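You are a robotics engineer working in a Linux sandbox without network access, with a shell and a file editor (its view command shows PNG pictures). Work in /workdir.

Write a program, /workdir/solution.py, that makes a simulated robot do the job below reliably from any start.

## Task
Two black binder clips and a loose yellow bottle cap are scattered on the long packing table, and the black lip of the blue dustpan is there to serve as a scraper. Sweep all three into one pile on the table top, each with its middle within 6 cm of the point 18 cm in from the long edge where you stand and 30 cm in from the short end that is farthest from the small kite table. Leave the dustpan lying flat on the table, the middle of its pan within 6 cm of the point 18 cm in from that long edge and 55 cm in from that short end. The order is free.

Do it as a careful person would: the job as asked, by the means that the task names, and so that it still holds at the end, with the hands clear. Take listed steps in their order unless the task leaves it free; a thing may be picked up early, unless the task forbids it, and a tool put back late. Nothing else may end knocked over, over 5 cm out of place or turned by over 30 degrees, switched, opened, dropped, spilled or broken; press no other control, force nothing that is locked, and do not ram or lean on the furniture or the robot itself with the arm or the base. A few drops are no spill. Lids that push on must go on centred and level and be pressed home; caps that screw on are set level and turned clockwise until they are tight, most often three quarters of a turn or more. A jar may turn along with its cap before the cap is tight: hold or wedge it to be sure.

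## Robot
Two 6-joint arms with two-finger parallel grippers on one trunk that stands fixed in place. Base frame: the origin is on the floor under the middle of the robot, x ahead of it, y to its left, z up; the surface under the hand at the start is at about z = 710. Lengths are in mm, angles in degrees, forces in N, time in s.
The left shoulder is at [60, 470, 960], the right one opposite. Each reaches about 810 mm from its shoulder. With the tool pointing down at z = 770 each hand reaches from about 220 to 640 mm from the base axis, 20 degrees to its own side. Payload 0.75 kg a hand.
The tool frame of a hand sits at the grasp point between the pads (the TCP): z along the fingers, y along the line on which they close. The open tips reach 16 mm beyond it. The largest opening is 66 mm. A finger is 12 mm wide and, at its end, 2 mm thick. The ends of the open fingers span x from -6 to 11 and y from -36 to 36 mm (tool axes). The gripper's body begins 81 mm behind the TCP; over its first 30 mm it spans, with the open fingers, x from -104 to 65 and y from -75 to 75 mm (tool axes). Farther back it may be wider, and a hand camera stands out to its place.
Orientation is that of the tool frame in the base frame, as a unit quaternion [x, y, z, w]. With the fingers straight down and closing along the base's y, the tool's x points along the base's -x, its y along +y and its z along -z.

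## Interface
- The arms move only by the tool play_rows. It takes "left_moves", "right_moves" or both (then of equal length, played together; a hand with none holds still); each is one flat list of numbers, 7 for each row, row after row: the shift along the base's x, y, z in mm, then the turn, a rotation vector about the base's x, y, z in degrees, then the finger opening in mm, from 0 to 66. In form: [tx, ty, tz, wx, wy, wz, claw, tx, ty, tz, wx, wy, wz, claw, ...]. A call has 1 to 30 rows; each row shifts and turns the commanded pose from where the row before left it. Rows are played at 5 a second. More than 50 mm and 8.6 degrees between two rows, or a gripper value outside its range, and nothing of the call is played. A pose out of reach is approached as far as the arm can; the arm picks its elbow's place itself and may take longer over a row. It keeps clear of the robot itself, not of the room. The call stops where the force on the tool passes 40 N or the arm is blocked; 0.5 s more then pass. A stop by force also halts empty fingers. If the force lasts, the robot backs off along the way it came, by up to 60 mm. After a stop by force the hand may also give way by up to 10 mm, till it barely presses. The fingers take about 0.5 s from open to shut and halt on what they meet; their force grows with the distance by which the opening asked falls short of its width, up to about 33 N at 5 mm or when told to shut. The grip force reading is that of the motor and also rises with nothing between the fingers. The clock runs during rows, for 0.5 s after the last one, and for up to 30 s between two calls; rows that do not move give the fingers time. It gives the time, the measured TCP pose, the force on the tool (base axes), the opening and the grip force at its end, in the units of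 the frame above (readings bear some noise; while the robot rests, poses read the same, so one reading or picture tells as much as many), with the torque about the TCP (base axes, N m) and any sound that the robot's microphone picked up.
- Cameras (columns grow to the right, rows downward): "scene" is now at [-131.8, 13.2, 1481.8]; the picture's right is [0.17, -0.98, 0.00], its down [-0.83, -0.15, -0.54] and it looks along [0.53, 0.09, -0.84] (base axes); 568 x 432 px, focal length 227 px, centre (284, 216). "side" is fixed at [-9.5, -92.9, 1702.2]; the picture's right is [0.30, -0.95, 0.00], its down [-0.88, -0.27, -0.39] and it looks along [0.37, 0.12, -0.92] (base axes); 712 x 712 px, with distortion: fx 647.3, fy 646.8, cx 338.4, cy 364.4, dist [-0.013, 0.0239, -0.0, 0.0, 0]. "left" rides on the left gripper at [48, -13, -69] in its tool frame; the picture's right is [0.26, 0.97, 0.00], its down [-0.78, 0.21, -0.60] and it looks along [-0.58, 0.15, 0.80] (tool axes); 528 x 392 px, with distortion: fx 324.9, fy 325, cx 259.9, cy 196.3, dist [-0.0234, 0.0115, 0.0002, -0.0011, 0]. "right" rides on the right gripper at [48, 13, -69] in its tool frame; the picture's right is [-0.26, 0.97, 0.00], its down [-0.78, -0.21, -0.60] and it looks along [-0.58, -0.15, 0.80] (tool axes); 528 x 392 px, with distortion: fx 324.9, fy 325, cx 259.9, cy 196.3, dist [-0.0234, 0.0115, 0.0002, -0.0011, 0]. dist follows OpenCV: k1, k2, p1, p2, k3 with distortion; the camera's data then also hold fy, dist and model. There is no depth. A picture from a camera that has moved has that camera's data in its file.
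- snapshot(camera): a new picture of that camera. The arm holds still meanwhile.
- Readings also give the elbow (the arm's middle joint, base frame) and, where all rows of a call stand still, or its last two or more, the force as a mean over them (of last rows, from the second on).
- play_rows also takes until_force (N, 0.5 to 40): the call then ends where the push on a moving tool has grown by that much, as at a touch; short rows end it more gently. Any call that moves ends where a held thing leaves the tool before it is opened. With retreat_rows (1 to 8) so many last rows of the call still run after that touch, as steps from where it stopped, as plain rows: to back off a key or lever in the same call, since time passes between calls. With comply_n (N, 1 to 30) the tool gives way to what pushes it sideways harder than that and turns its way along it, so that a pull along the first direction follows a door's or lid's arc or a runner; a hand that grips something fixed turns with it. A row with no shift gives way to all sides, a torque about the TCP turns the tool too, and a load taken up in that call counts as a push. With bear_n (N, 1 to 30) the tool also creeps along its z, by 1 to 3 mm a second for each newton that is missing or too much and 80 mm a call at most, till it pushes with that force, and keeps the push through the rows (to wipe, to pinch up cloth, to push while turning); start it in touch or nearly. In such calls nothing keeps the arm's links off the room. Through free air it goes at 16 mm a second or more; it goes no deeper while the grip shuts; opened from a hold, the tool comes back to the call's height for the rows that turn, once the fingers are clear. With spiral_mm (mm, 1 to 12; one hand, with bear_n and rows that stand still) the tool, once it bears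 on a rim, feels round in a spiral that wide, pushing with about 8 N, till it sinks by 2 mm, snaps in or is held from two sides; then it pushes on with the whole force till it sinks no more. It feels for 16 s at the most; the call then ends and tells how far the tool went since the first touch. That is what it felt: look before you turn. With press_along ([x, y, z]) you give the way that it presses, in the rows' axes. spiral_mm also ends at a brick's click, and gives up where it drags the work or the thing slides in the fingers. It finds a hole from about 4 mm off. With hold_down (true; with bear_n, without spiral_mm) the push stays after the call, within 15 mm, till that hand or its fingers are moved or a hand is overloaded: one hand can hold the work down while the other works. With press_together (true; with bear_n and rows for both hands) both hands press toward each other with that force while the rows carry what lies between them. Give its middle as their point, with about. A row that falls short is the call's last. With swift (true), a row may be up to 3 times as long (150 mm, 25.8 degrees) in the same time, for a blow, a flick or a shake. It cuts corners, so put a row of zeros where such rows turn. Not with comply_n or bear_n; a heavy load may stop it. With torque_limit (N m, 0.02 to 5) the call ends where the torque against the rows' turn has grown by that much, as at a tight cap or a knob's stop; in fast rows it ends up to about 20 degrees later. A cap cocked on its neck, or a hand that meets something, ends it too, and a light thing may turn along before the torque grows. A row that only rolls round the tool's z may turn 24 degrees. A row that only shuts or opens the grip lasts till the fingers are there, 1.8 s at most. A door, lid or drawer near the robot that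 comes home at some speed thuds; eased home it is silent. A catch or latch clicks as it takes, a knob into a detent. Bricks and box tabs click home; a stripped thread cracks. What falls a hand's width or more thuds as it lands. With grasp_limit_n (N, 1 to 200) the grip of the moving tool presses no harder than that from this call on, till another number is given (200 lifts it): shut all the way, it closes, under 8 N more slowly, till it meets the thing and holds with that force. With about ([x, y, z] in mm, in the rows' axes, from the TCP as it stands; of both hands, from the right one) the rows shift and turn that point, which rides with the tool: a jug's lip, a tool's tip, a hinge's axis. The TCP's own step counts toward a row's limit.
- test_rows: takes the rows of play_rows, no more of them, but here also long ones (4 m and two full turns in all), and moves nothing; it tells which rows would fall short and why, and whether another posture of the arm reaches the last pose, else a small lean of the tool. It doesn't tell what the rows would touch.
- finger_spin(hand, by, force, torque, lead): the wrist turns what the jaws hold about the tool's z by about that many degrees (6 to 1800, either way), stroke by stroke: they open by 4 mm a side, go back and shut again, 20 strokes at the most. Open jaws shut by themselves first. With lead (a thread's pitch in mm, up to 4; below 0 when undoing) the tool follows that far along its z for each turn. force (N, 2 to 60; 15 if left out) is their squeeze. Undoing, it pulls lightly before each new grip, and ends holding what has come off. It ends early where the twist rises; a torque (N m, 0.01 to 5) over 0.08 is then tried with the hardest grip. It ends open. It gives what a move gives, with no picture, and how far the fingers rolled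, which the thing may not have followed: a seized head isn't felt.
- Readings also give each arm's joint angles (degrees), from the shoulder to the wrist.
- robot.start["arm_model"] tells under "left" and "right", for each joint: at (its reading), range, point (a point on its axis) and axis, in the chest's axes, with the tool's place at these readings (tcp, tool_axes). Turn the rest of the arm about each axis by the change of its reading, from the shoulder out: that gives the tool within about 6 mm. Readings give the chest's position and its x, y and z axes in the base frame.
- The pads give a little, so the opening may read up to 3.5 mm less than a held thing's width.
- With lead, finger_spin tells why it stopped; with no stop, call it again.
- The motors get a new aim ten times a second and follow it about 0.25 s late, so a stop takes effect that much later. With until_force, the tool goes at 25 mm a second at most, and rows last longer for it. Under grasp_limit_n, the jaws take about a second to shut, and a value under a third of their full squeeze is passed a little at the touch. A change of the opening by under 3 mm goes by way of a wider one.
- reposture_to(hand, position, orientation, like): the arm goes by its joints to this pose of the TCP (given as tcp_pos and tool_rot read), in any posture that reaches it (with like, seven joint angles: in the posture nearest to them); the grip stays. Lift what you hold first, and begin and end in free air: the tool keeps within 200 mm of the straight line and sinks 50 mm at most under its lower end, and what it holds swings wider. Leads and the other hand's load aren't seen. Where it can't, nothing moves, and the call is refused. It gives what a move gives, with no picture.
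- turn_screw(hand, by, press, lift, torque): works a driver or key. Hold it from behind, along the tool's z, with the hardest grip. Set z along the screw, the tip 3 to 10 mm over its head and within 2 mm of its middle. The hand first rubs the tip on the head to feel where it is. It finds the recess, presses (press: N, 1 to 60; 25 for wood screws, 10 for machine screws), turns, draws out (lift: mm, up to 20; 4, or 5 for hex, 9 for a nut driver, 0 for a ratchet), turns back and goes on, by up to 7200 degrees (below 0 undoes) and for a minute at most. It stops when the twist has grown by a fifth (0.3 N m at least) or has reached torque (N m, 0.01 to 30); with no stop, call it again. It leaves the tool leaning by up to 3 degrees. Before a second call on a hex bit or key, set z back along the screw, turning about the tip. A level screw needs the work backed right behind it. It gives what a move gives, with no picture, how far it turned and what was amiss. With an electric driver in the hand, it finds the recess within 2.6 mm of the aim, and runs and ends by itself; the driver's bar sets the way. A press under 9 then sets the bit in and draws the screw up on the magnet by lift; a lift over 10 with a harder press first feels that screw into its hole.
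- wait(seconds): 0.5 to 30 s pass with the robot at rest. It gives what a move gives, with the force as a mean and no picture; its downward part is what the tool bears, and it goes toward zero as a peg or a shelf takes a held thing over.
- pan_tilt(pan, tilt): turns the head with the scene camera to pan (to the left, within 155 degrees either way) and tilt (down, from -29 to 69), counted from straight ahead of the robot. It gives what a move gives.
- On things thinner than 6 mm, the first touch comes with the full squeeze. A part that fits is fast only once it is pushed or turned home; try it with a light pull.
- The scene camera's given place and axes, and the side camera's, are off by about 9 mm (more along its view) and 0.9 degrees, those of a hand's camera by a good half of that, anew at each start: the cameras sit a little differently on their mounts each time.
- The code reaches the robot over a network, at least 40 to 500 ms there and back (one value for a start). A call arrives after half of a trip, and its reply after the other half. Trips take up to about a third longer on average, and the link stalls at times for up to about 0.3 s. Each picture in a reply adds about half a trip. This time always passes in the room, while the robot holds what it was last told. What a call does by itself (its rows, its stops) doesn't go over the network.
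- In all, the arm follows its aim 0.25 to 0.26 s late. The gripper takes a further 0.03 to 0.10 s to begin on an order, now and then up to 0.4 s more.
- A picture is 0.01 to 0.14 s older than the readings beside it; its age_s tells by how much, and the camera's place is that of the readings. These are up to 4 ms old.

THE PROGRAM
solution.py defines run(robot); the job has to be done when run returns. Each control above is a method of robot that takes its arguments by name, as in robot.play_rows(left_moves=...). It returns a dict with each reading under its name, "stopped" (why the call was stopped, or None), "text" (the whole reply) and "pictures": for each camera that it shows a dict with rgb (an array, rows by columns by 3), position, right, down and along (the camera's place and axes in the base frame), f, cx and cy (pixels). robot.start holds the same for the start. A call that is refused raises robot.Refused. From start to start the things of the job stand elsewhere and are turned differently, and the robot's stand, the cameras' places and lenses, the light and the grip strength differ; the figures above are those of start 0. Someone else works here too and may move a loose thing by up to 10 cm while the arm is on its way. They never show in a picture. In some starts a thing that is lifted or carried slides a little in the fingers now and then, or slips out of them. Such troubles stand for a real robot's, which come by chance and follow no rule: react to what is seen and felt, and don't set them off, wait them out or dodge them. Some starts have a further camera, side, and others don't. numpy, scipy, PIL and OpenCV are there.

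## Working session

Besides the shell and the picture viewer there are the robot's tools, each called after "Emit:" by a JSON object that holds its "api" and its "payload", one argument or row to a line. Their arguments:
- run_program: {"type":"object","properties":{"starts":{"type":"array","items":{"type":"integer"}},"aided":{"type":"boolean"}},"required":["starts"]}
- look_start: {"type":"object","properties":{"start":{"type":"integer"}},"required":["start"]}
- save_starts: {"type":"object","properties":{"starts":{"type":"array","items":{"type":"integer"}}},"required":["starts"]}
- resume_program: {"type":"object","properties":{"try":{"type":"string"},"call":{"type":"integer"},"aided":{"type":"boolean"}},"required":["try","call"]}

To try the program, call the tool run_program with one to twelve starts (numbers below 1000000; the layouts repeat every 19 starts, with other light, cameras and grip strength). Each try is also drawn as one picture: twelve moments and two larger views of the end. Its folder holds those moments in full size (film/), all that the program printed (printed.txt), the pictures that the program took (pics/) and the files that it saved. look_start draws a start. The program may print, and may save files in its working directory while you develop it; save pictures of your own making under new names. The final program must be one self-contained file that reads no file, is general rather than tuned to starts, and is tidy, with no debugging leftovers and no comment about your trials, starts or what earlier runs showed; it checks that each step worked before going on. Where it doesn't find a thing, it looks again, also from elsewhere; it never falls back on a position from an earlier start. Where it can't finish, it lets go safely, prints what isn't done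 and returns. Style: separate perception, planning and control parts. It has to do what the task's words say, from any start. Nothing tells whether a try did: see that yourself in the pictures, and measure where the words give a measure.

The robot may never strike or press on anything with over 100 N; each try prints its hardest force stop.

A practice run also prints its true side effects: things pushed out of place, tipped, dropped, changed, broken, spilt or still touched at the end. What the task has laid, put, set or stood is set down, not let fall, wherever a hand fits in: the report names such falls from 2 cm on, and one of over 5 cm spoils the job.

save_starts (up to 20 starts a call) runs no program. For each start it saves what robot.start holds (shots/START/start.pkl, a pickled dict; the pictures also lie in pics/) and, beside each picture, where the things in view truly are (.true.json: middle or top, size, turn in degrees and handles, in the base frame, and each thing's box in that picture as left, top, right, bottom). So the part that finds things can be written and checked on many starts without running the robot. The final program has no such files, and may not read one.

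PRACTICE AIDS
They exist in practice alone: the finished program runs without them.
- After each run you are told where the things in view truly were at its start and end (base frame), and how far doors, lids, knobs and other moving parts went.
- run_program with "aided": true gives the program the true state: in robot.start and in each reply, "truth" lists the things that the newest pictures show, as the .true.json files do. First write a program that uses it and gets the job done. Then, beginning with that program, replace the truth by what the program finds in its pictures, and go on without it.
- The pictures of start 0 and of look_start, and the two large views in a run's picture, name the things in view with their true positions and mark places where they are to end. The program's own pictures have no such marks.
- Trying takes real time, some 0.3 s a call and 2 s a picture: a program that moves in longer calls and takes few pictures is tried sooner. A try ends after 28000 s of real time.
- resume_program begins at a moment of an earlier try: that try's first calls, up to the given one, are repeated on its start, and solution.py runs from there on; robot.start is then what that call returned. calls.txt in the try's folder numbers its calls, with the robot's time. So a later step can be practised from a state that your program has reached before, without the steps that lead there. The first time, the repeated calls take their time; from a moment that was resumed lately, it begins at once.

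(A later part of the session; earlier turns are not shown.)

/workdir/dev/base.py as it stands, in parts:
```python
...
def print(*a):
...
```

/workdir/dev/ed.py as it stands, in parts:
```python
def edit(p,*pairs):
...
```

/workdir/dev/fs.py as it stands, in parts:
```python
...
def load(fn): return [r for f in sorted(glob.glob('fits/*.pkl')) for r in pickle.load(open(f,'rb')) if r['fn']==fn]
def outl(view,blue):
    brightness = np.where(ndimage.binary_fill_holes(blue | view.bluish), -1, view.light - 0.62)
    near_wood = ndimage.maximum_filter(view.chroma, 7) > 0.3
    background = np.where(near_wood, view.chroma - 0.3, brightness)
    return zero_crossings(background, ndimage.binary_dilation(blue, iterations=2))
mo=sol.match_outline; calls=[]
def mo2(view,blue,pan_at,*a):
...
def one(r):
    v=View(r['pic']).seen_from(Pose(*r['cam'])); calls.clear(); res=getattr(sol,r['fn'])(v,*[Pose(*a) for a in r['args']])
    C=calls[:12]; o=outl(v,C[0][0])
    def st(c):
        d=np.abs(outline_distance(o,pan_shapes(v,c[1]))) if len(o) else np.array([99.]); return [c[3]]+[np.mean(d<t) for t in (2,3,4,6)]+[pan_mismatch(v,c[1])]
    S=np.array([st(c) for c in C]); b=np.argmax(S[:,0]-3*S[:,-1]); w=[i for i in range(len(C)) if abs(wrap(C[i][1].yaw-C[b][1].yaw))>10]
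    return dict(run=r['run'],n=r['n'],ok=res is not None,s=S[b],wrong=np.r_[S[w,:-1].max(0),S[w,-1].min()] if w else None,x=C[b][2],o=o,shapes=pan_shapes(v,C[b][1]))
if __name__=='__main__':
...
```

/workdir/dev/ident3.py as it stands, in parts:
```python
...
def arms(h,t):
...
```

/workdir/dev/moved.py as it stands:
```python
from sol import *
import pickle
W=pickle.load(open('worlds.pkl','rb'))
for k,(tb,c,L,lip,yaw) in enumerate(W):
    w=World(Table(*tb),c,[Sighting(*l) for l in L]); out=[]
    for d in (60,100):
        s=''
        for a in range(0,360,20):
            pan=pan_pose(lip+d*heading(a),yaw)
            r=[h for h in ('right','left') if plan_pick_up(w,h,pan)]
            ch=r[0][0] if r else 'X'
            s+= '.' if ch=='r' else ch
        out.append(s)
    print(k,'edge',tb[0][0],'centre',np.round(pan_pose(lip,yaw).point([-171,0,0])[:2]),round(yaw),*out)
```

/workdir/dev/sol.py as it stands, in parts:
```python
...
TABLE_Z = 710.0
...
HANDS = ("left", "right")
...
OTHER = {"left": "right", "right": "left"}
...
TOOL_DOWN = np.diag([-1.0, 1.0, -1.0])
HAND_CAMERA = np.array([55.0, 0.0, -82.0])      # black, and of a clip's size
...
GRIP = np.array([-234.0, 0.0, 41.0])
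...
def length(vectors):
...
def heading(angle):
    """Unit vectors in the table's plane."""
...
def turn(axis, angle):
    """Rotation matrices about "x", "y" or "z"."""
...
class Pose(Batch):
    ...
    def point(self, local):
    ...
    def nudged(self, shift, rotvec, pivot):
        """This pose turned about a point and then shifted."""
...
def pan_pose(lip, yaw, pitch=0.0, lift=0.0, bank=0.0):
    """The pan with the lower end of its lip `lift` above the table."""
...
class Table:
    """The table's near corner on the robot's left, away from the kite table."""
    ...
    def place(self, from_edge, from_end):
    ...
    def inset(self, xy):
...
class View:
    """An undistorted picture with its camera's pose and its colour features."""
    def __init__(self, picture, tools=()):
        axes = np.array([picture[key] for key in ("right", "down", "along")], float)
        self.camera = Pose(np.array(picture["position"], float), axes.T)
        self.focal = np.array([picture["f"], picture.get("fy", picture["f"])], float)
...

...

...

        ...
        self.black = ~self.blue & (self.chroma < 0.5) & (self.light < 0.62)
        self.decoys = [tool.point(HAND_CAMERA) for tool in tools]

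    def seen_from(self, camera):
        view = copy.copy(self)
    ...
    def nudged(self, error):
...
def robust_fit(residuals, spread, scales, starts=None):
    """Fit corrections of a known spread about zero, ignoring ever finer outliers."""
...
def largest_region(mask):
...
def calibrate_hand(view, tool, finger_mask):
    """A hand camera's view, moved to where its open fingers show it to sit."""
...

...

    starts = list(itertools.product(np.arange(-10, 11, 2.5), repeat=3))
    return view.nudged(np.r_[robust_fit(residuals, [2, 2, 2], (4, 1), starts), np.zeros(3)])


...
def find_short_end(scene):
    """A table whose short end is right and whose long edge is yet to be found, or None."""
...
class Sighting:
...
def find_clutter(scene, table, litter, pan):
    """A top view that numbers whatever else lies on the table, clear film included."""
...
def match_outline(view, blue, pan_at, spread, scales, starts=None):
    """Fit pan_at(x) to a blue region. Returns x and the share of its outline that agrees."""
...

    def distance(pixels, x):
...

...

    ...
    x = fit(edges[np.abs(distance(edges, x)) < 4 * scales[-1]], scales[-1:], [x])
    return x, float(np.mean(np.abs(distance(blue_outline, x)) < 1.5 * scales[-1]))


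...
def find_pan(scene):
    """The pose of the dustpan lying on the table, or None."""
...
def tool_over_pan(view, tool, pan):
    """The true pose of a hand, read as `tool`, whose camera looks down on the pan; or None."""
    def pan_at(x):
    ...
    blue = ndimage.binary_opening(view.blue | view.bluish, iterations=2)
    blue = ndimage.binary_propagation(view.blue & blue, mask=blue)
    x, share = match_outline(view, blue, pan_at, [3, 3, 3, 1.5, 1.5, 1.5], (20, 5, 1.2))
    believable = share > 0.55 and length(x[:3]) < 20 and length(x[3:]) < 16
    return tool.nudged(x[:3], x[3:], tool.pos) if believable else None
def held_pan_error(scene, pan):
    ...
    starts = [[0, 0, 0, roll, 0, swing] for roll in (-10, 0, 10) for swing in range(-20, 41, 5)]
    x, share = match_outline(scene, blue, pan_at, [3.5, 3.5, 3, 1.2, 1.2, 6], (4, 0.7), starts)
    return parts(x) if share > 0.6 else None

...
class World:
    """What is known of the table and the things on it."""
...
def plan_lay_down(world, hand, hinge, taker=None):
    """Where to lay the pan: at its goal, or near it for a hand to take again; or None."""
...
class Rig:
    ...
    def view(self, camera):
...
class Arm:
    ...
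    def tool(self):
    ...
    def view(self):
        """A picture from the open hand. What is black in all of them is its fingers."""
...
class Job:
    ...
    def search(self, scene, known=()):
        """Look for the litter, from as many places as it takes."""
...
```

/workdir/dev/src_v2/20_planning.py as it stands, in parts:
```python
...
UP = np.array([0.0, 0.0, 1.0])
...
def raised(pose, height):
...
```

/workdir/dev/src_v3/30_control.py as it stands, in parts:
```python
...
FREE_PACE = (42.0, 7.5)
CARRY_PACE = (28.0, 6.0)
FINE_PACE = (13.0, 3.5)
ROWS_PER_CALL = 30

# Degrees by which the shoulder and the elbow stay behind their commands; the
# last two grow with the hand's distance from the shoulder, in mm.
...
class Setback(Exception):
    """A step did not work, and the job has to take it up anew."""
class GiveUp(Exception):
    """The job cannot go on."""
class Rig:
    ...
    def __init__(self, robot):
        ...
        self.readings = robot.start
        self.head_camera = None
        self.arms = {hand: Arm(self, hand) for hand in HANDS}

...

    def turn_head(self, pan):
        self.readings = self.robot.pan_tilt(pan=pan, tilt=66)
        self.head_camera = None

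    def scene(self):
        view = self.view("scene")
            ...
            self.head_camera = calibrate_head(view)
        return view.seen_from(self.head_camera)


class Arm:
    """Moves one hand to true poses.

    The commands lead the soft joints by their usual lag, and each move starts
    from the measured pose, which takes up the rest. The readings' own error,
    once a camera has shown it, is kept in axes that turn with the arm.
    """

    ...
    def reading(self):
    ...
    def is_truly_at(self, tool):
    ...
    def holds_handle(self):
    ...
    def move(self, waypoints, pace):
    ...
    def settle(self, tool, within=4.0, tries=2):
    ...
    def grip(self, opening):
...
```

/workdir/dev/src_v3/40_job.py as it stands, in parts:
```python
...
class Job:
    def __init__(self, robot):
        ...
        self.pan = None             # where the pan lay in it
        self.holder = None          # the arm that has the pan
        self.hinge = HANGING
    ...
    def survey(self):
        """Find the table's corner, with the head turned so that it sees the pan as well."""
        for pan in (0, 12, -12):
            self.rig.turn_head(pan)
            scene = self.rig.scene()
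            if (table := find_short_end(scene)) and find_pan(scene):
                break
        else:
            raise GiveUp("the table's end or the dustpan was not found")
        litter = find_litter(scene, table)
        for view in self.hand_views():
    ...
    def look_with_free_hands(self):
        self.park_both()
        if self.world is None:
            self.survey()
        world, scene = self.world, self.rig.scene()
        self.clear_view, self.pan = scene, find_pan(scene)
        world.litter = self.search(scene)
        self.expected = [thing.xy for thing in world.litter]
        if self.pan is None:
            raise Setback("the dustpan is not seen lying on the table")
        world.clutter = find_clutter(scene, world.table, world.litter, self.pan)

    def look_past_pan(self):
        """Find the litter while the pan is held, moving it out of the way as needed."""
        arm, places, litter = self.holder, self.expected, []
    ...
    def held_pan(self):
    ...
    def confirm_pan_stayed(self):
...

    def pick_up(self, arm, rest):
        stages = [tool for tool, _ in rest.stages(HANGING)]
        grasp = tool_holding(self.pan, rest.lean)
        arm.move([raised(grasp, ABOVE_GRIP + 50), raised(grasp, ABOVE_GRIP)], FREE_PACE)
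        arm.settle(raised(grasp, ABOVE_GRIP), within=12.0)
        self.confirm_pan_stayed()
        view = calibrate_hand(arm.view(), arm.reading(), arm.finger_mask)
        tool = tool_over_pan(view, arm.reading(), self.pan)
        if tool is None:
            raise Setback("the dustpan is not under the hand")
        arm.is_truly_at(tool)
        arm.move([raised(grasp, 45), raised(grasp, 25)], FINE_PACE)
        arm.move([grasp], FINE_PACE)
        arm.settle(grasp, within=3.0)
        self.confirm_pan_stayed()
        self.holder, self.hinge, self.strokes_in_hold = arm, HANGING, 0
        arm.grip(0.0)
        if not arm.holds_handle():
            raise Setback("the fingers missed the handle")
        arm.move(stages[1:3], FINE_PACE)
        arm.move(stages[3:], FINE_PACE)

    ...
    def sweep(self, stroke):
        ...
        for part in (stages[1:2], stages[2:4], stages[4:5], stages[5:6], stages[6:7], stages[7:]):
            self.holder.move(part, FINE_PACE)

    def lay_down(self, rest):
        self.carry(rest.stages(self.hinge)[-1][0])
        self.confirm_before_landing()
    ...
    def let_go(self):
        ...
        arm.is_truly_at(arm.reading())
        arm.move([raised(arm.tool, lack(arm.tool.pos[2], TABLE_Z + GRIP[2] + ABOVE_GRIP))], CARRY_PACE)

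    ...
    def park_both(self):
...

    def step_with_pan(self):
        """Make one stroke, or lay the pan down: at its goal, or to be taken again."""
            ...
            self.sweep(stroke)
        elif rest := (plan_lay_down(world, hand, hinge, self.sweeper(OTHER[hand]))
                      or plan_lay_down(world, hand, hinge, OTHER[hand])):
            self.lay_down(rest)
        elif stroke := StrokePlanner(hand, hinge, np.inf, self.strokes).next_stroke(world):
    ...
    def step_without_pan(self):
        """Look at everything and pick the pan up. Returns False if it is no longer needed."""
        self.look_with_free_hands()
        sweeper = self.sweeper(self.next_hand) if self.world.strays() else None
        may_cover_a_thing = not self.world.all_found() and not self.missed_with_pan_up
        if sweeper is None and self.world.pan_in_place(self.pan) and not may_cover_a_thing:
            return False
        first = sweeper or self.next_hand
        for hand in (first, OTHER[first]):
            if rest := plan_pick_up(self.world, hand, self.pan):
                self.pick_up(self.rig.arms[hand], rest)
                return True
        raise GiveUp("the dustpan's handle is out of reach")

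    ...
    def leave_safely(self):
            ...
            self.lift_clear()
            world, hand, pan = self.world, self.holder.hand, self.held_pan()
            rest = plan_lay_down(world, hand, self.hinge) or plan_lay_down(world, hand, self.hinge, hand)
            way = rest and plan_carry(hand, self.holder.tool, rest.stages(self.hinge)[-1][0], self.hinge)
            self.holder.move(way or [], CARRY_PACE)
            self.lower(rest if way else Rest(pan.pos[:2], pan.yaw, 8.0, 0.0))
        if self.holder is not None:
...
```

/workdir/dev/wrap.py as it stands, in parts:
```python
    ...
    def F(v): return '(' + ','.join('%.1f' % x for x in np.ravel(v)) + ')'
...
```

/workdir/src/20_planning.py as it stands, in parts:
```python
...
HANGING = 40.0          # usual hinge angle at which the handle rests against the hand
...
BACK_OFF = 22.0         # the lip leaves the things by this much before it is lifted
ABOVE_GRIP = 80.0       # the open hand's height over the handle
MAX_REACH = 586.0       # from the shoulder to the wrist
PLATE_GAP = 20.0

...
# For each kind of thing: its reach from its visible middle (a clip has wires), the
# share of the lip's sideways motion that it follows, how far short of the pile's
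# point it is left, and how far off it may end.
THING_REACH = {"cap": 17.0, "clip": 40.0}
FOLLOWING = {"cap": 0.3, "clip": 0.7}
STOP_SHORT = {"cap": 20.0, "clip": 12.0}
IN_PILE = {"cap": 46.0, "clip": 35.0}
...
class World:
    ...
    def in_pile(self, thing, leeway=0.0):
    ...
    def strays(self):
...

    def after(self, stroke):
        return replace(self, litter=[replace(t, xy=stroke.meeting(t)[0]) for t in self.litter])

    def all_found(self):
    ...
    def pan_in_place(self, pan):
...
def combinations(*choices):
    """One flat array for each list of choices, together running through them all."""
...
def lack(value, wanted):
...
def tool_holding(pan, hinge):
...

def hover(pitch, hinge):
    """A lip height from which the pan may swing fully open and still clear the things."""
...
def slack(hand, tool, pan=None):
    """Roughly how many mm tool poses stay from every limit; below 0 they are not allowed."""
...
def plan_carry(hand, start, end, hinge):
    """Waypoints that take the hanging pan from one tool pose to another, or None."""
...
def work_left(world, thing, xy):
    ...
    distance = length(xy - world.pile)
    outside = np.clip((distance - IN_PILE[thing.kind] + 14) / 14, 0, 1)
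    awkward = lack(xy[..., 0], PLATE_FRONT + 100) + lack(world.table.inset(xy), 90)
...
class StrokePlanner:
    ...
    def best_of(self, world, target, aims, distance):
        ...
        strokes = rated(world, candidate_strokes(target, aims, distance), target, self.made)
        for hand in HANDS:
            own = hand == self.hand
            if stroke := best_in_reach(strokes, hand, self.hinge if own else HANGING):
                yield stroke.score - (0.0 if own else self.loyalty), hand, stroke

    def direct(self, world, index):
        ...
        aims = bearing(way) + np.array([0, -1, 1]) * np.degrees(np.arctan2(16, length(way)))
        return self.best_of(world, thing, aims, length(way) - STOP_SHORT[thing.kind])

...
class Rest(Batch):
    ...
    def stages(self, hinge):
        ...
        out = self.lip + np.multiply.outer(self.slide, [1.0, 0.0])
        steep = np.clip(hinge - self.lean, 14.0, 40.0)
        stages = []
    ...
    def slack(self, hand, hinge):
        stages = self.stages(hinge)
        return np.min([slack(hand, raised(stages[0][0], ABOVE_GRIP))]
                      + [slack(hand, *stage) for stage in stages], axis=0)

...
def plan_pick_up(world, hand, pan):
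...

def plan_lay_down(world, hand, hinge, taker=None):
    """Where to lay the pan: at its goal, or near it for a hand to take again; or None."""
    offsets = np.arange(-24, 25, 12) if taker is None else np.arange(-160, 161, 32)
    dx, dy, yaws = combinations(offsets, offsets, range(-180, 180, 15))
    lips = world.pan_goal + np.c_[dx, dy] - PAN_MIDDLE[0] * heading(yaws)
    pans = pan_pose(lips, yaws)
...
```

View /workdir/pics/tool_over_pan.png

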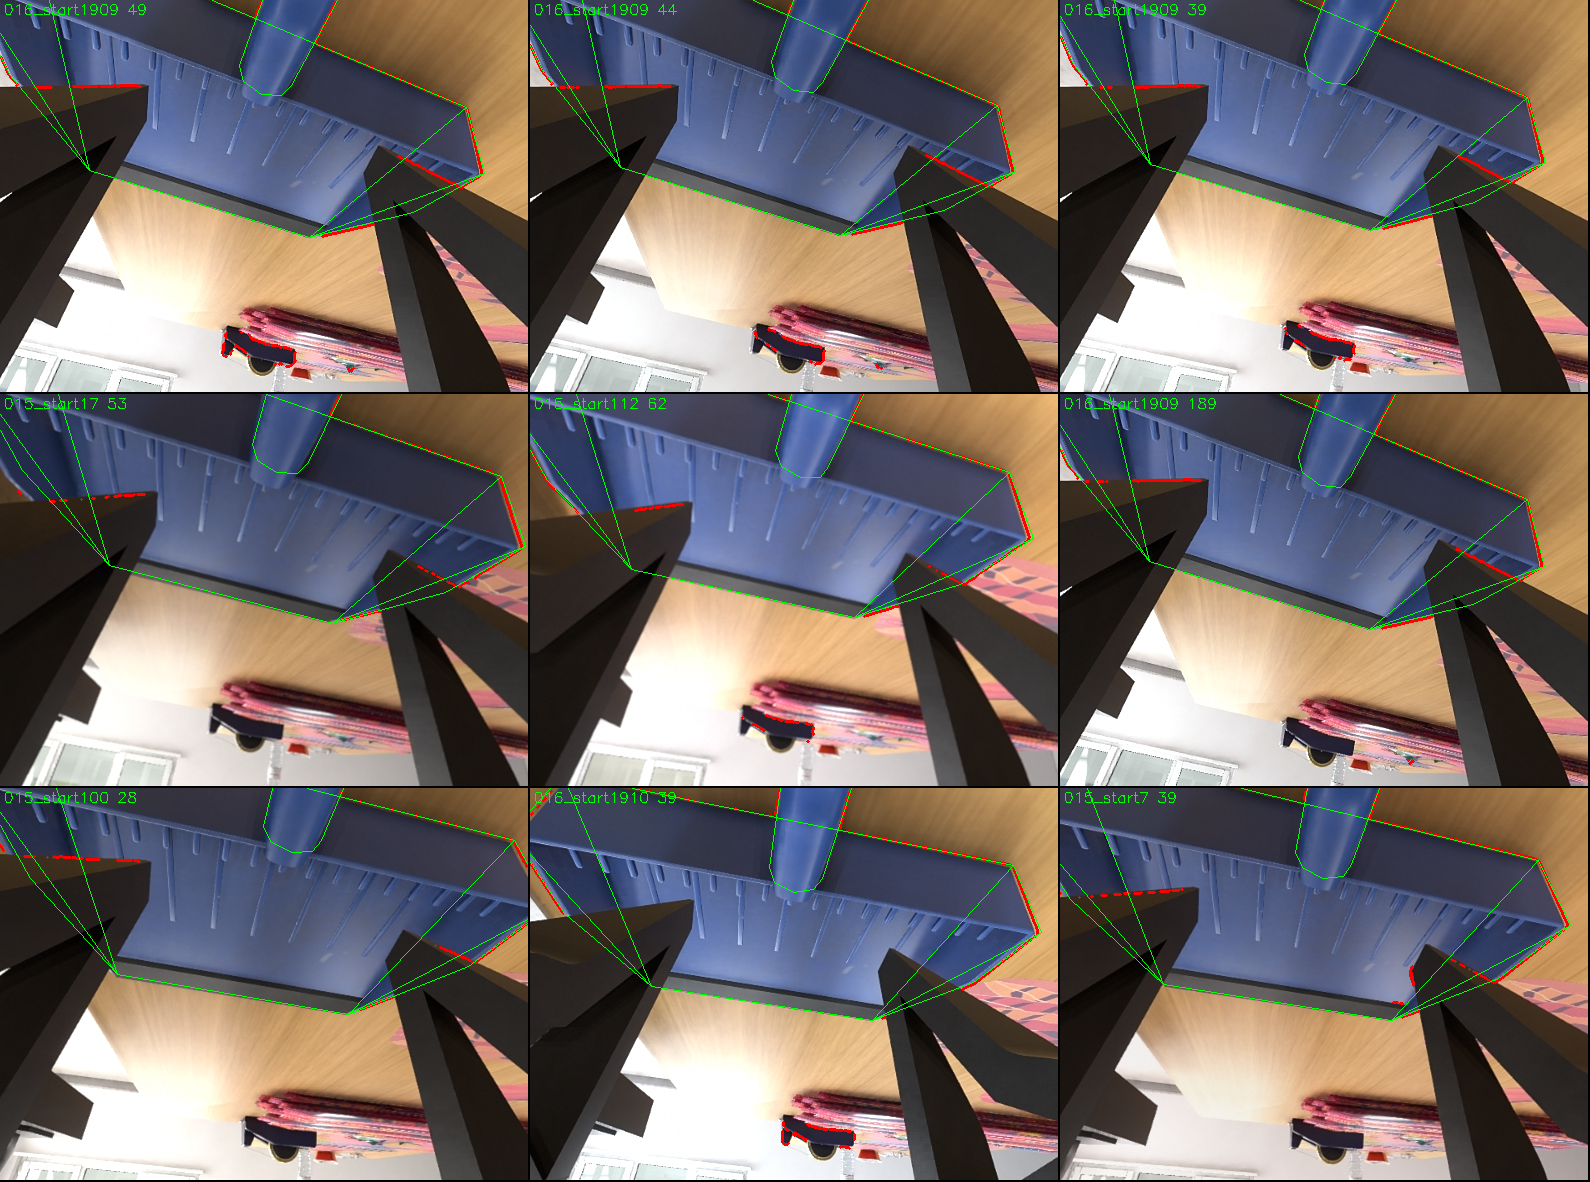

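View /workdir/pics/held_pan_error.png

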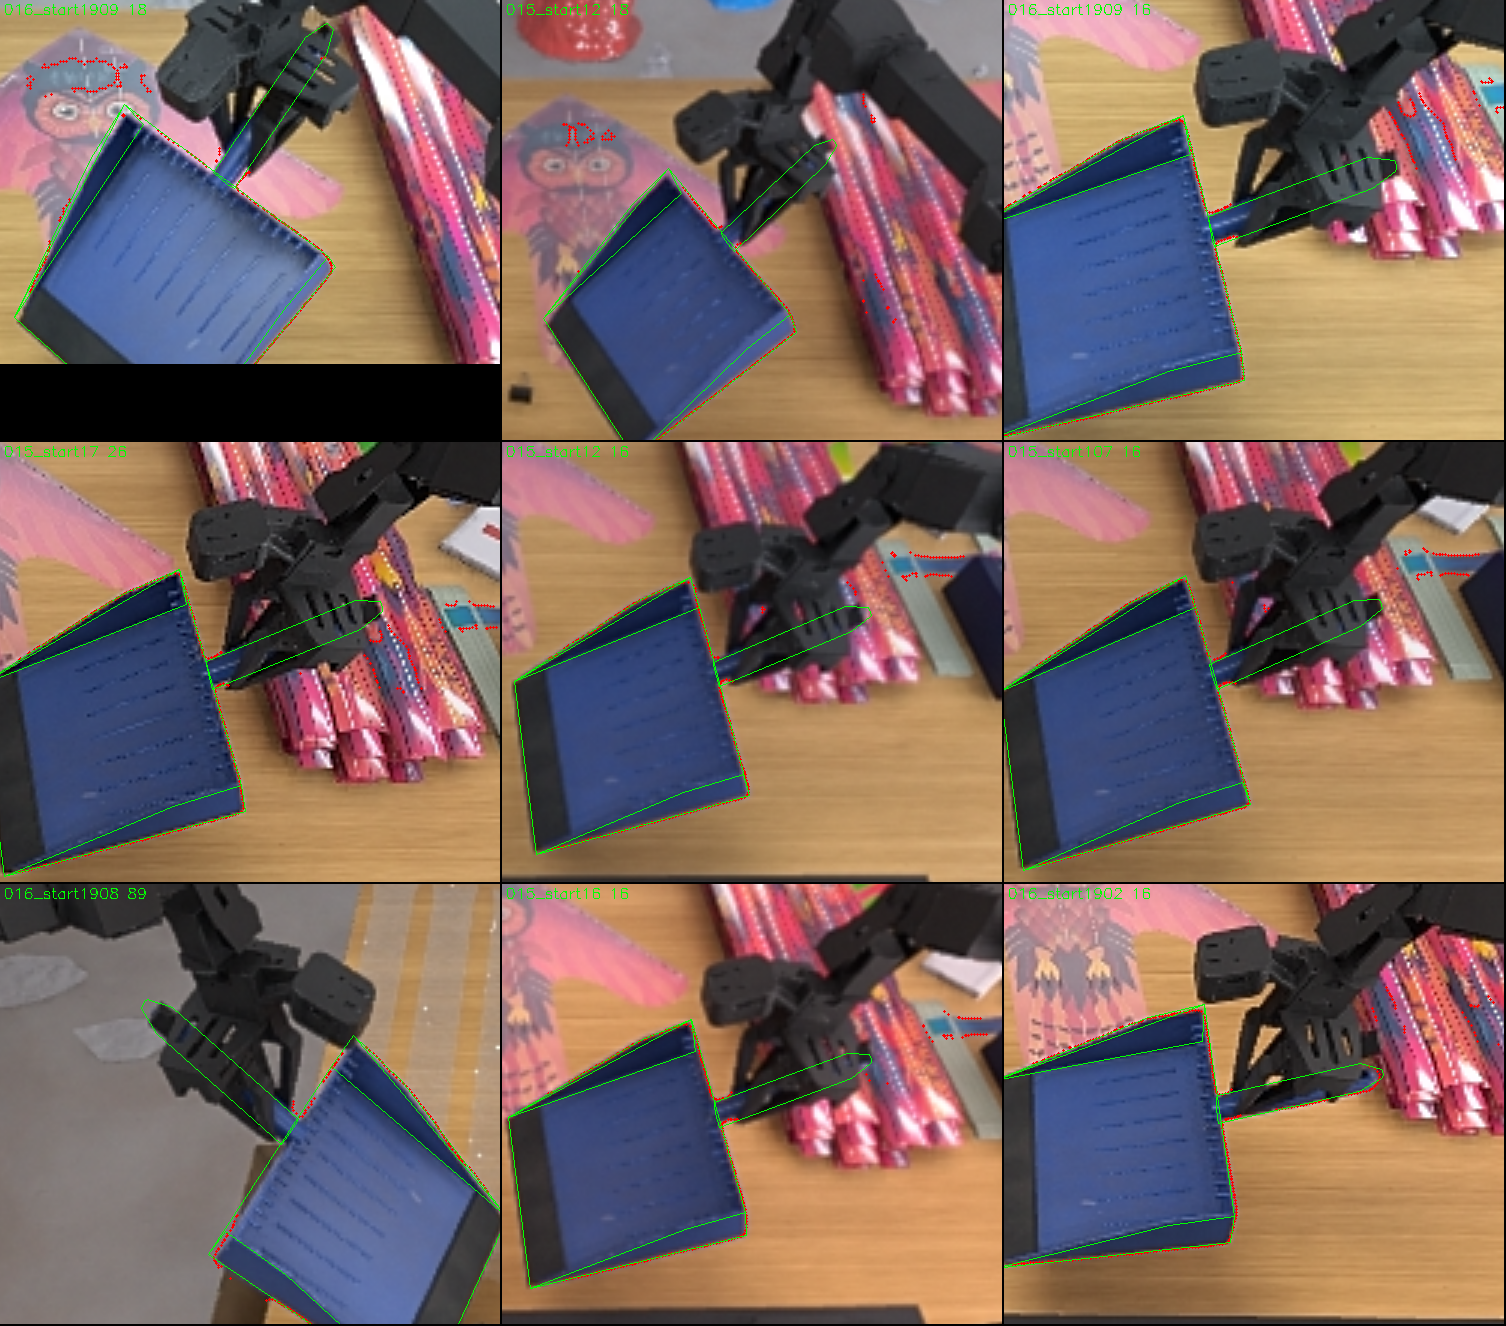

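```bash
cd /workdir/dev && python - <<'E'
from ed import edit
edit('src/10_perception.py',
'''        self.decoys = [tool.point(HAND_CAMERA) for tool in tools]
''','''        self.decoys = [tool.point(HAND_CAMERA) for tool in tools]
        self.fingers = np.zeros_like(self.black)
''',
'''    return view.nudged(np.r_[robust_fit(residuals, [2, 2, 2], (4, 1), starts), np.zeros(3)])
''','''    view = view.nudged(np.r_[robust_fit(residuals, [2, 2, 2], (4, 1), starts), np.zeros(3)])
    view.fingers = ndimage.binary_dilation(dark, iterations=5)
    return view
''',
'''ndimage.binary_dilation(blue, iterations=2))
    if len(blue_outline)''','''ndimage.binary_dilation(blue, iterations=2) & ~view.fingers)
    if len(blue_outline)''',
'''    return x, float(np.mean(np.abs(distance(blue_outline, x)) < 1.5 * scales[-1]))''',
'''    return x, float(np.mean(np.exp(-(distance(blue_outline, x) / (4 * scales[-1])) ** 2)))''',
'''    blue = ndimage.binary_propagation(view.blue & blue, mask=blue)
''','''    blue = ndimage.binary_propagation(view.blue & blue, mask=blue)
    blue &= largest_region(blue | view.fingers)
''',
'''    x, share = match_outline(scene, blue, pan_at, [3.5, 3.5, 3, 1.2, 1.2, 6], (4, 0.7), starts)
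''','''    spread = [3.5, 3.5, 3, 1.2, 1.2, 6]
    x, share = match_outline(scene, largest_region(blue), pan_at, spread, (4, 0.7), starts)
''')
# the test set needs the finger masks: rebuild them as the program does
edit('dev/fs.py','''calls.clear(); res=''','''calls.clear()
    if r['fn']=='tool_over_pan':
        L=pickle.load(open('../runs/'+r['run']+'/log.pkl','rb')); h=L[r['n']][1]['camera']
        m=np.all([View(l['pictures'][h]).black for n,kw,l,_ in L[:r['n']+1] if n=='start' or kw.get('camera')==h],axis=0)
        v.fingers=ndimage.binary_dilation(ndimage.binary_opening(m,np.ones((5,5))),iterations=5)
    res=''','iterations=2))\nmo=','iterations=2)&~view.fingers)\nmo=')
E
./build.sh dev; export OMP_NUM_THREADS=1 OPENBLAS_NUM_THREADS=1; for f in tool_over_pan find_pan held_pan_error; do python fs.py $f | head -13; done
cat > lay.py <<'E'
from sol import *
import pickle
W=pickle.load(open('worlds.pkl','rb')); seen=set()
for k,(tb,c,L,lip,yaw) in enumerate(W):
    if tuple(tb[0]) in seen: continue
    seen.add(tuple(tb[0])); T=Table(*tb); p=T.place(180,300)
    w=World(T,c,[Sighting(kd,p+28*heading(a),1) for kd,a in(('cap',-150),('clip',-40),('clip',90))])
    print(k,tb[0],*[h+' '+''.join('G' if plan_lay_down(w,h,hg) else 'o' if plan_lay_down(w,h,hg,OTHER[h]) else 's' if plan_lay_down(w,h,hg,h) else 'X' for hg in range(-5,91,5)) for h in HANDS])
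E
python lay.py
```

```text
tool_over_pan 62 failed 0
[[0.9  0.78 0.86 0.91 0.92 0.  ]
 [0.9  0.79 0.91 0.92 0.96 0.  ]
 [0.92 0.82 0.93 0.97 1.   0.  ]
 [0.96 0.92 0.99 1.   1.   0.  ]
 [0.99 1.   1.   1.   1.   0.04]]
016_start1911 9 True [0.9  0.82 0.86 0.91 1.   0.  ] [0.48 1.05 1.8  1.85 0.56 0.42] 888
016_start1913 28 True [0.9  0.91 0.92 0.92 0.92 0.  ] [ 2.28  2.26  0.29  0.49  1.37 -1.15] 469
015_start99 38 True [0.9  0.82 0.91 0.98 0.98 0.01] [-2.79 -0.06 -1.82 -2.19 -1.12  3.25] 401
015_start7 39 True [0.91 0.87 0.96 0.96 0.96 0.03] [-0.26  3.61 -5.62  1.77 -1.66 -2.17] 391
015_start5 29 True [0.92 0.83 0.92 1.   1.   0.03] [-1.03  3.56 -3.4   0.78 -1.64 -2.72] 360
015_start17 53 True [0.92 0.78 0.99 1.   1.   0.03] [-0.24  0.33  0.18 -1.87 -0.35  1.96] 290
015_start112 49 True [0.92 0.83 0.95 1.   1.   0.02] [-0.97 -0.09 -0.84 -1.36 -0.74  1.04] 406
find_pan 112 failed 0
[[0.84 0.9  1.   1.   1.   0.  ]
 [0.86 0.93 1.   1.   1.   0.  ]
 [0.94 1.   1.   1.   1.   0.  ]
 [0.97 1.   1.   1.   1.   0.  ]
 [0.99 1.   1.   1.   1.   0.  ]]
wrong [[0.33 0.27 0.4  0.49 0.61 0.03]
 [0.46 0.43 0.52 0.6  0.74 0.12]
 [0.61 0.59 0.7  0.76 0.9  0.15]]
016_start1901 66 True [0.84 0.9  1.   1.   1.   0.  ] [ 5.22  2.53 15.23] 226
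016_start1901 62 True [0.84 0.9  1.   1.   1.   0.  ] [ 5.17  2.43 15.23] 225
016_start1901 64 True [0.84 0.91 1.   1.   1.   0.  ] [ 5.11  2.34 15.23] 225
015_start12 34 True [0.91 1.   1.   1.   1.   0.  ] [ 0.37 -0.52 30.53] 186
held_pan_error 406 failed 0
[[0.93 0.93 0.99 1.   1.   0.  ]
 [0.96 0.98 0.99 1.   1.   0.  ]
 [0.97 0.99 1.   1.   1.   0.  ]
 [0.99 1.   1.   1.   1.   0.  ]
 [1.   1.   1.   1.   1.   0.03]]
015_start107 57 True [0.93 0.93 1.   1.   1.   0.  ] [-4.11 -6.76  0.67  1.2   2.12 42.09] 159
016_start1911 72 True [0.94 0.93 0.99 1.   1.   0.  ] [-8.8  -2.5  -0.83  0.5   1.8   0.64] 157
015_start16 40 True [0.94 0.97 1.   1.   1.   0.  ] [-12.63  -0.95   3.5    2.1    1.42  -2.33] 176
015_start17 75 True [0.95 0.98 1.   1.   1.   0.  ] [ 0.43 -3.22 -3.67 -3.6  -2.11 -1.74] 115
016_start1903 28 True [0.95 0.94 0.99 1.   1.   0.01] [ 1.02 -5.37  3.29 -0.56 -0.37 -9.13] 163
015_start112 125 True [0.95 0.95 1.   1.   1.   0.  ] [-5.27 -3.52  4.6  -1.24 -1.57  0.35] 160
015_start7 60 True [0.95 0.99 1.   1.   1.   0.  ] [-19.73  -4.49   6.65   0.85  -0.48   1.69] 197
0 [220. 440.] left XXooGGGGGGGGGGGGGGGG right GGGGGGGGGGGGGGGGGGGG
1 [170. 340.] left XXXXXXoGGGGGGoooGGGG right GGGGGGGGGGGGGGGGGGGG
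2 [220. 340.] left XXXXXXooGGGoooXooGGG right GGGGGGGGGGGGGGGGGGGG
4 [170. 390.] left XXXooGGGGGGGGGGGGGGG right GGGGGGGGGGGGGGGGGGGG
6 [220. 540.] left GGGGGGGGGGGGGGGGGGGG right GGGGGGGGGGGGGGGGGGGG
8 [220. 390.] left XXXXooGGGGGGGGGGGGGG right GGGGGGGGGGGGGGGGGGGG
15 [270. 490.] left XsoGGGGGGGGGGGGGGGGG right GGGGGGGGGGGGGGGGGGGG
17 [120. 440.] left oooGGGGGGGGGGGGGGGGG right GGGGGGGGGGGGGGGGGGGG
```

```bash
cd /workdir/dev && python - <<'E'
import glob,re
for f in sorted(glob.glob('/workdir/runs/01[45]*/dbg.txt')):
    L=open(f).read().split('\n'); o=[]
    for a,b in zip(L,L[1:]):
        if ' op66 ' in b and ' op2' in a:
            m=re.search(r'tcp\(-?\d+,-?\d+,(\d+)\).* F(\d+) .* z(\(\S+\)) y\S+ p(-?\d+)',a)
            if m: o.append('%s F%s %s p%s'%m.groups())
    print(f[14:-8],' | '.join(o))
E
```

```text
014_start1 755 F18 (0,0) p0
014_start10 751 F24 (0,0) p0 | 749 F11 (0,0) p0
014_start11 756 F24 (12,10) p-2 | 757 F19 (0,0) p0
014_start13 754 F8 (0,0) p0 | 753 F14 (0,0) p0
014_start14 753 F18 (0,0) p0 | 757 F13 (1,1) p0 | 749 F23 (0,0) p0
014_start15 753 F19 (-1,-1) p0 | 756 F18 (2,2) p0
014_start16 757 F25 (0,0) p0 | 756 F11 (0,0) p0
014_start17 749 F23 (0,0) p0 | 758 F11 (0,0) p0
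014_start18 754 F25 (0,0) p0
014_start3 750 F23 (0,0) p0 | 751 F16 (0,0) p0
014_start5 759 F22 (0,0) p0 | 764 F15 (4,4) p0 | 755 F18 (0,0) p0
014_start7 745 F21 (0,0) p0 | 761 F11 (0,0) p0
015_start100 753 F23 (0,0) p0 | 751 F18 (0,0) p0
015_start102 749 F23 (0,0) p0
015_start107 757 F10 (0,0) p0 | 775 F25 (5,5) p-1 | 756 F17 (0,0) p0
015_start111 754 F25 (0,0) p0 | 751 F11 (0,0) p0 | 751 F20 (0,0) p0
015_start112 756 F22 (0,0) p0 | 766 F5 (-1,-1) p0 | 751 F22 (0,0) p0 | 754 F15 (0,0) p0
015_start12 753 F11 (0,0) p0 | 759 F28 (0,0) p0
015_start16 760 F25 (0,0) p0 | 759 F22 (2,2) p0
015_start17 751 F23 (0,0) p0 | 760 F15 (1,1) p0 | 762 F12 (0,0) p0
015_start4 777 F19 (7,7) p-1 | 758 F12 (0,0) p0
015_start5 758 F23 (0,0) p0 | 747 F19 (0,0) p0
015_start7 744 F28 (0,0) p0 | 758 F11 (0,0) p0
015_start99 749 F25 (0,0) p0 | 754 F8 (0,0) p0
```

```bash
cd /workdir/dev && python - <<'E'
from ed import edit
edit('src/20_planning.py',
'''ABOVE_GRIP = 80.0       # the open hand's height over the handle
''','''ABOVE_GRIP = 80.0       # the open hand's height over the handle
PULL_OUT = np.array([70.0, 0.0, 0.0])
''',
'''# share of the lip's sideways motion that it follows, how far short of the pile's
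# point it is left, and how far off it may end.
''','''# share of the lip's sideways motion that it follows, how far short of the pile's
# point it is left (as the first there, and beside others), and how far off it may end.
''',
'STOP_SHORT = {"cap": 20.0, "clip": 12.0}','STOP_SHORT = {"cap": (22.0, 28.0), "clip": (14.0, 22.0)}',
'''    def after(self, stroke):
''','''    def stop_short(self, thing):
        crowded = any(self.in_pile(other, 15.0) for other in self.litter if other is not thing)
        return STOP_SHORT[thing.kind][crowded]

    def after(self, stroke):
''',
'length(way) - STOP_SHORT[thing.kind])','length(way) - world.stop_short(thing))',
'IN_PILE[thing.kind] + 14) / 14','IN_PILE[thing.kind] + 10) / 10',
'''def hover(pitch, hinge):''','''def over(grasp, distance):
    """A pose from which the open fingers go to a grasp astride the handle."""
    closing = grasp.rot[..., 1]
    away = UP - closing * closing[..., 2:]
    return Pose(grasp.pos + distance * away / length(away)[..., None], grasp.rot)


def hover(pitch, hinge):''',
'np.clip(hinge - self.lean, 14.0, 40.0)','np.clip(hinge - self.lean, 10.0, 40.0)',
'''        return np.min([slack(hand, raised(stages[0][0], ABOVE_GRIP))]
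''','''        return np.min([slack(hand, over(stages[0][0], ABOVE_GRIP)), 10 * (hinge + 3 - self.lean)]
''',
'''def plan_lay_down(world, hand, hinge, taker=None):
    """Where to lay the pan: at its goal, or near it for a hand to take again; or None."""
    offsets = np.arange(-24, 25, 12) if taker is None else np.arange(-160, 161, 32)
    dx, dy, yaws = combinations(offsets, offsets, range(-180, 180, 15))
''','''def plan_pull_out(hand, pan):
    """A grasp by which to slide out a pan that lies too near the plate to be lifted; or None."""
    lean, roll = combinations(range(-40, 31, 10), range(-40, 41, 10))
    grasps = Pose(np.tile(pan.point(GRIP), (len(lean), 1)),
                  pan.rot @ turn("x", roll) @ turn("y", -lean) @ TOOL_DOWN)
    poses = over(grasps, ABOVE_GRIP), grasps, Pose(grasps.pos + PULL_OUT, grasps.rot)
    room = np.min([slack(hand, tools) for tools in poses], axis=0)
    cost = np.where(room >= 0, np.hypot(lean, roll) + 2 * lack(room, 15), np.inf)
    return grasps[np.argmin(cost)] if np.isfinite(cost.min()) else None


def plan_lay_down(world, hand, hinge, taker=None):
    """Where to lay the pan: at its goal, or near it for a hand to take again; or None."""
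    offsets = [range(-24, 25, 12)] * 2 if taker is None else [range(-64, 161, 32), range(-160, 449, 32)]
    dx, dy, yaws = combinations(*offsets, range(-180, 180, 15))
''')
edit('src/30_control.py',
'''        self.head_camera = None
        self.arms''','''        self.head_angle = self.head_camera = None
        self.arms''',
'''    def turn_head(self, pan):
        self.readings = self.robot.pan_tilt(pan=pan, tilt=66)
        self.head_camera = None

''','',
'''        return view.seen_from(self.head_camera)
''','''        return view.seen_from(self.head_camera)

    def scenes(self):
        """Views from the head: as it stands, and then turned elsewhere."""
        for angle in sorted(HEAD_ANGLES, key=lambda angle: angle != self.head_angle):
            if angle != self.head_angle:
                self.readings = self.robot.pan_tilt(pan=angle, tilt=HEAD_TILT)
                self.head_angle, self.head_camera = angle, None
            yield self.scene()
''',
'ROWS_PER_CALL = 30\n','ROWS_PER_CALL = 30\nHEAD_ANGLES, HEAD_TILT = (0, 12, -12), 66\n')
edit('src/40_job.py',
'''        """Find the table's corner, with the head turned so that it sees the pan as well."""
        for pan in (0, 12, -12):
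            self.rig.turn_head(pan)
            scene = self.rig.scene()
            if (table := find_short_end(scene)) and find_pan(scene):
                break
        else:
            raise GiveUp("the table's end or the dustpan was not found")
''','''        """Find the table's corner. The plate hides its long edge from the head."""
        for scene in self.rig.scenes():
            if table := find_short_end(scene):
                break
        else:
            raise GiveUp("the table's end was not found")
''',
'''        self.park_both()
        if self.world is None:
            self.survey()
        world, scene = self.world, self.rig.scene()
        self.clear_view, self.pan = scene, find_pan(scene)
        world.litter = self.search(scene)
        self.expected = [thing.xy for thing in world.litter]
        if self.pan is None:
            raise Setback("the dustpan is not seen lying on the table")
        world.clutter = find_clutter(scene, world.table, world.litter, self.pan)
''','''        self.park_both()
        if self.world is None:
            self.survey()
        for scene in self.rig.scenes():
            self.clear_view, self.pan = scene, find_pan(scene)
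            if self.pan is not None:
                break
        world = self.world
        world.litter = self.search(self.clear_view)
        self.expected = [thing.xy for thing in world.litter]
        if self.pan is not None:
            world.clutter = find_clutter(self.clear_view, world.table, world.litter, self.pan)
''',
'''    def pick_up(self, arm, rest):
        stages = [tool for tool, _ in rest.stages(HANGING)]
        grasp = tool_holding(self.pan, rest.lean)
        arm.move([raised(grasp, ABOVE_GRIP + 50), raised(grasp, ABOVE_GRIP)], FREE_PACE)
        arm.settle(raised(grasp, ABOVE_GRIP), within=12.0)
        self.confirm_pan_stayed()
        view = calibrate_hand(arm.view(), arm.reading(), arm.finger_mask)
        tool = tool_over_pan(view, arm.reading(), self.pan)
        if tool is None:
            raise Setback("the dustpan is not under the hand")
        arm.is_truly_at(tool)
        arm.move([raised(grasp, 45), raised(grasp, 25)], FINE_PACE)
''','''    def line_up(self, arm, grasp):
        """Bring the hand over the handle, and see from the pan where it truly is."""
        arm.move([raised(over(grasp, ABOVE_GRIP), 50), over(grasp, ABOVE_GRIP)], FREE_PACE)
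        for distance in (ABOVE_GRIP, ABOVE_GRIP + 40):
            arm.settle(over(grasp, distance), within=12.0)
            self.confirm_pan_stayed()
            view = calibrate_hand(arm.view(), arm.reading(), arm.finger_mask)
            if tool := tool_over_pan(view, arm.reading(), self.pan):
                arm.is_truly_at(tool)
                return
        raise Setback("the dustpan is not under the hand")

    def take_hold(self, arm, grasp):
        self.line_up(arm, grasp)
        arm.move([over(grasp, 45), over(grasp, 25)], FINE_PACE)
''',
'''        self.holder, self.hinge, self.strokes_in_hold = arm, HANGING, 0
        arm.grip(0.0)
        if not arm.holds_handle():
            raise Setback("the fingers missed the handle")
        arm.move(stages[1:3], FINE_PACE)
''','''        self.holder = arm
        arm.grip(0.0)
        if not arm.holds_handle():
            raise Setback("the fingers missed the handle")

    def pull_out(self, arm, grasp):
        self.take_hold(arm, grasp)
        try:
            arm.move([Pose(grasp.pos + PULL_OUT, grasp.rot)], FINE_PACE)
        finally:
            self.let_go()

    def pick_up(self, arm, rest):
        self.hinge, self.strokes_in_hold = HANGING, 0
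        self.take_hold(arm, tool_holding(self.pan, rest.lean))
        stages = [tool for tool, _ in rest.stages(HANGING)]
        arm.move(stages[1:3], FINE_PACE)
        self.pan_was_set_down = False
''',
'''            self.holder.move(part, FINE_PACE)

    def let_go(self):''','''            self.holder.move(part, FINE_PACE)
        self.pan_was_set_down = True

    def let_go(self):''',
'''        self.holder = None          # the arm''','''        self.pan_was_set_down = True
        self.holder = None          # the arm''',
'arm.move([raised(arm.tool, lack(arm.tool.pos[2], TABLE_Z + GRIP[2] + ABOVE_GRIP))]','arm.move([over(arm.tool, lack(arm.tool.pos[2], TABLE_Z + GRIP[2] + ABOVE_GRIP))]',
'''        elif rest := (plan_lay_down(world, hand, hinge, self.sweeper(OTHER[hand]))
                      or plan_lay_down(world, hand, hinge, OTHER[hand])):
''','''        elif rest := self.best_rest(self.sweeper(OTHER[hand])):
''',
'''    def step_with_pan(self):''','''    def best_rest(self, taker):
        """Where to lay the pan for a taker (None: for good), or else for any hand."""
        hand = self.holder.hand
        rests = (plan_lay_down(self.world, hand, self.hinge, who) for who in (taker, OTHER[hand], hand))
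        return next(filter(None, rests), None)

    def step_with_pan(self):''',
'''        self.look_with_free_hands()
        sweeper = self.sweeper(self.next_hand) if self.world.strays() else None
        may_cover_a_thing = not self.world.all_found() and not self.missed_with_pan_up
        if sweeper is None and self.world.pan_in_place(self.pan) and not may_cover_a_thing:
''','''        self.look_with_free_hands()
        if self.pan is None:
            raise GiveUp("the dustpan is not seen lying on the table")
        sweeper = self.sweeper(self.next_hand) if self.world.strays() else None
        laid = self.pan_was_set_down and self.world.pan_in_place(self.pan)
        may_cover_a_thing = not self.world.all_found() and not self.missed_with_pan_up
        if sweeper is None and laid and not may_cover_a_thing:
''',
'''        raise GiveUp("the dustpan's handle is out of reach")''','''        for hand in HANDS:
            if grasp := plan_pull_out(hand, self.pan):
                self.pull_out(self.rig.arms[hand], grasp)
                return True
        raise GiveUp("the dustpan's handle is out of reach")''',
'''            world, hand, pan = self.world, self.holder.hand, self.held_pan()
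            rest = plan_lay_down(world, hand, self.hinge) or plan_lay_down(world, hand, self.hinge, hand)
            way = rest and plan_carry(hand, self.holder.tool, rest.stages(self.hinge)[-1][0], self.hinge)
            self.holder.move(way or [], CARRY_PACE)
''','''            arm, pan, rest = self.holder, self.held_pan(), self.best_rest(None)
            way = rest and plan_carry(arm.hand, arm.tool, rest.stages(self.hinge)[-1][0], self.hinge)
            arm.move(way or [], CARRY_PACE)
''')
edit('dev/moved.py',"else 'X'\n","""else 'X'
            if not r:
                for n in (1,2):
                    if not any(plan_pull_out(h,pan) for h in HANDS): break
                    pan=Pose(pan.pos+PULL_OUT,pan.rot)
                    if any(plan_pick_up(w,h,pan) for h in HANDS): ch=str(n); break
                if ch=='X' and w.table.inset(pan_pose(lip+d*heading(a),yaw).point([-130,0,0])[:2])<40: ch='-'
""")
E
./build.sh dev; python moved.py & python lay.py > lay.txt; wait; cat lay.txt
```

```text
0 edge 220.0 centre [ 368. -259.] 4 ......1111111..... .....111222111....
1 edge 170.0 centre [ 404. -316.] -88 .................. ..................
2 edge 220.0 centre [ 316. -333.] 86 ........111....... .......11111......
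3 edge 220.0 centre [ 333. -232.] -86 .................. .......11111......
4 edge 170.0 centre [ 321. -333.] -180 ......1111111XX... ......11222-XXXXX.
5 edge 220.0 centre [ 392. -301.] 88 .................. ..................
6 edge 220.0 centre [ 362. -250.] 0 .....111111111.... .....111222111....
7 edge 170.0 centre [ 313. -282.] -93 ........111....... .......11111......
8 edge 220.0 centre [ 399. -318.] -3 .......11111...... ......1111111.....
9 edge 220.0 centre [ 338. -379.] 86 .................. ........111.......
10 edge 170.0 centre [ 333. -240.] -93 .................. .......11111......
11 edge 220.0 centre [ 410. -367.] 90 .................. ..................
12 edge 220.0 centre [ 314. -384.] 90 .................. .......11111......
13 edge 220.0 centre [ 329. -325.] 89 .................. .......11111......
14 edge 220.0 centre [ 402. -345.] 3 ........111....... ......1111111.....
15 edge 270.0 centre [ 436. -207.] 1 .................. ........111.......
16 edge 170.0 centre [ 308. -392.] 90 ........111....... .......11111......
17 edge 120.0 centre [ 309. -318.] 90 ........111....... .......11111......
18 edge 220.0 centre [ 402. -264.] -177 .................. .........1........
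0 [220. 440.] left sooGGGGGGGGGGGGGGGGG right GGGGGGGGGGGGGGGGGGGG
1 [170. 340.] left sssssoGGGGGGGoooGGGG right GGGGGGGGGGGGGGGGGGGG
2 [220. 340.] left sssssooGGGGooosooGGG right GGGGGGGGGGGGGGGGGGGG
4 [170. 390.] left ssooGGGGGGGGGGGGGGGG right GGGGGGGGGGGGGGGGGGGG
6 [220. 540.] left GGGGGGGGGGGGGGGGGGGG right GGGGGGGGGGGGGGGGGGGG
8 [220. 390.] left sssooGGGGGGGGGGGGGGG right GGGGGGGGGGGGGGGGGGGG
15 [270. 490.] left ooGGGGGGGGGGGGGGGGGG right GGGGGGGGGGGGGGGGGGGG
17 [120. 440.] left oGGGGGGGGGGGGGGGGGGG right GGGGGGGGGGGGGGGGGGGG
```

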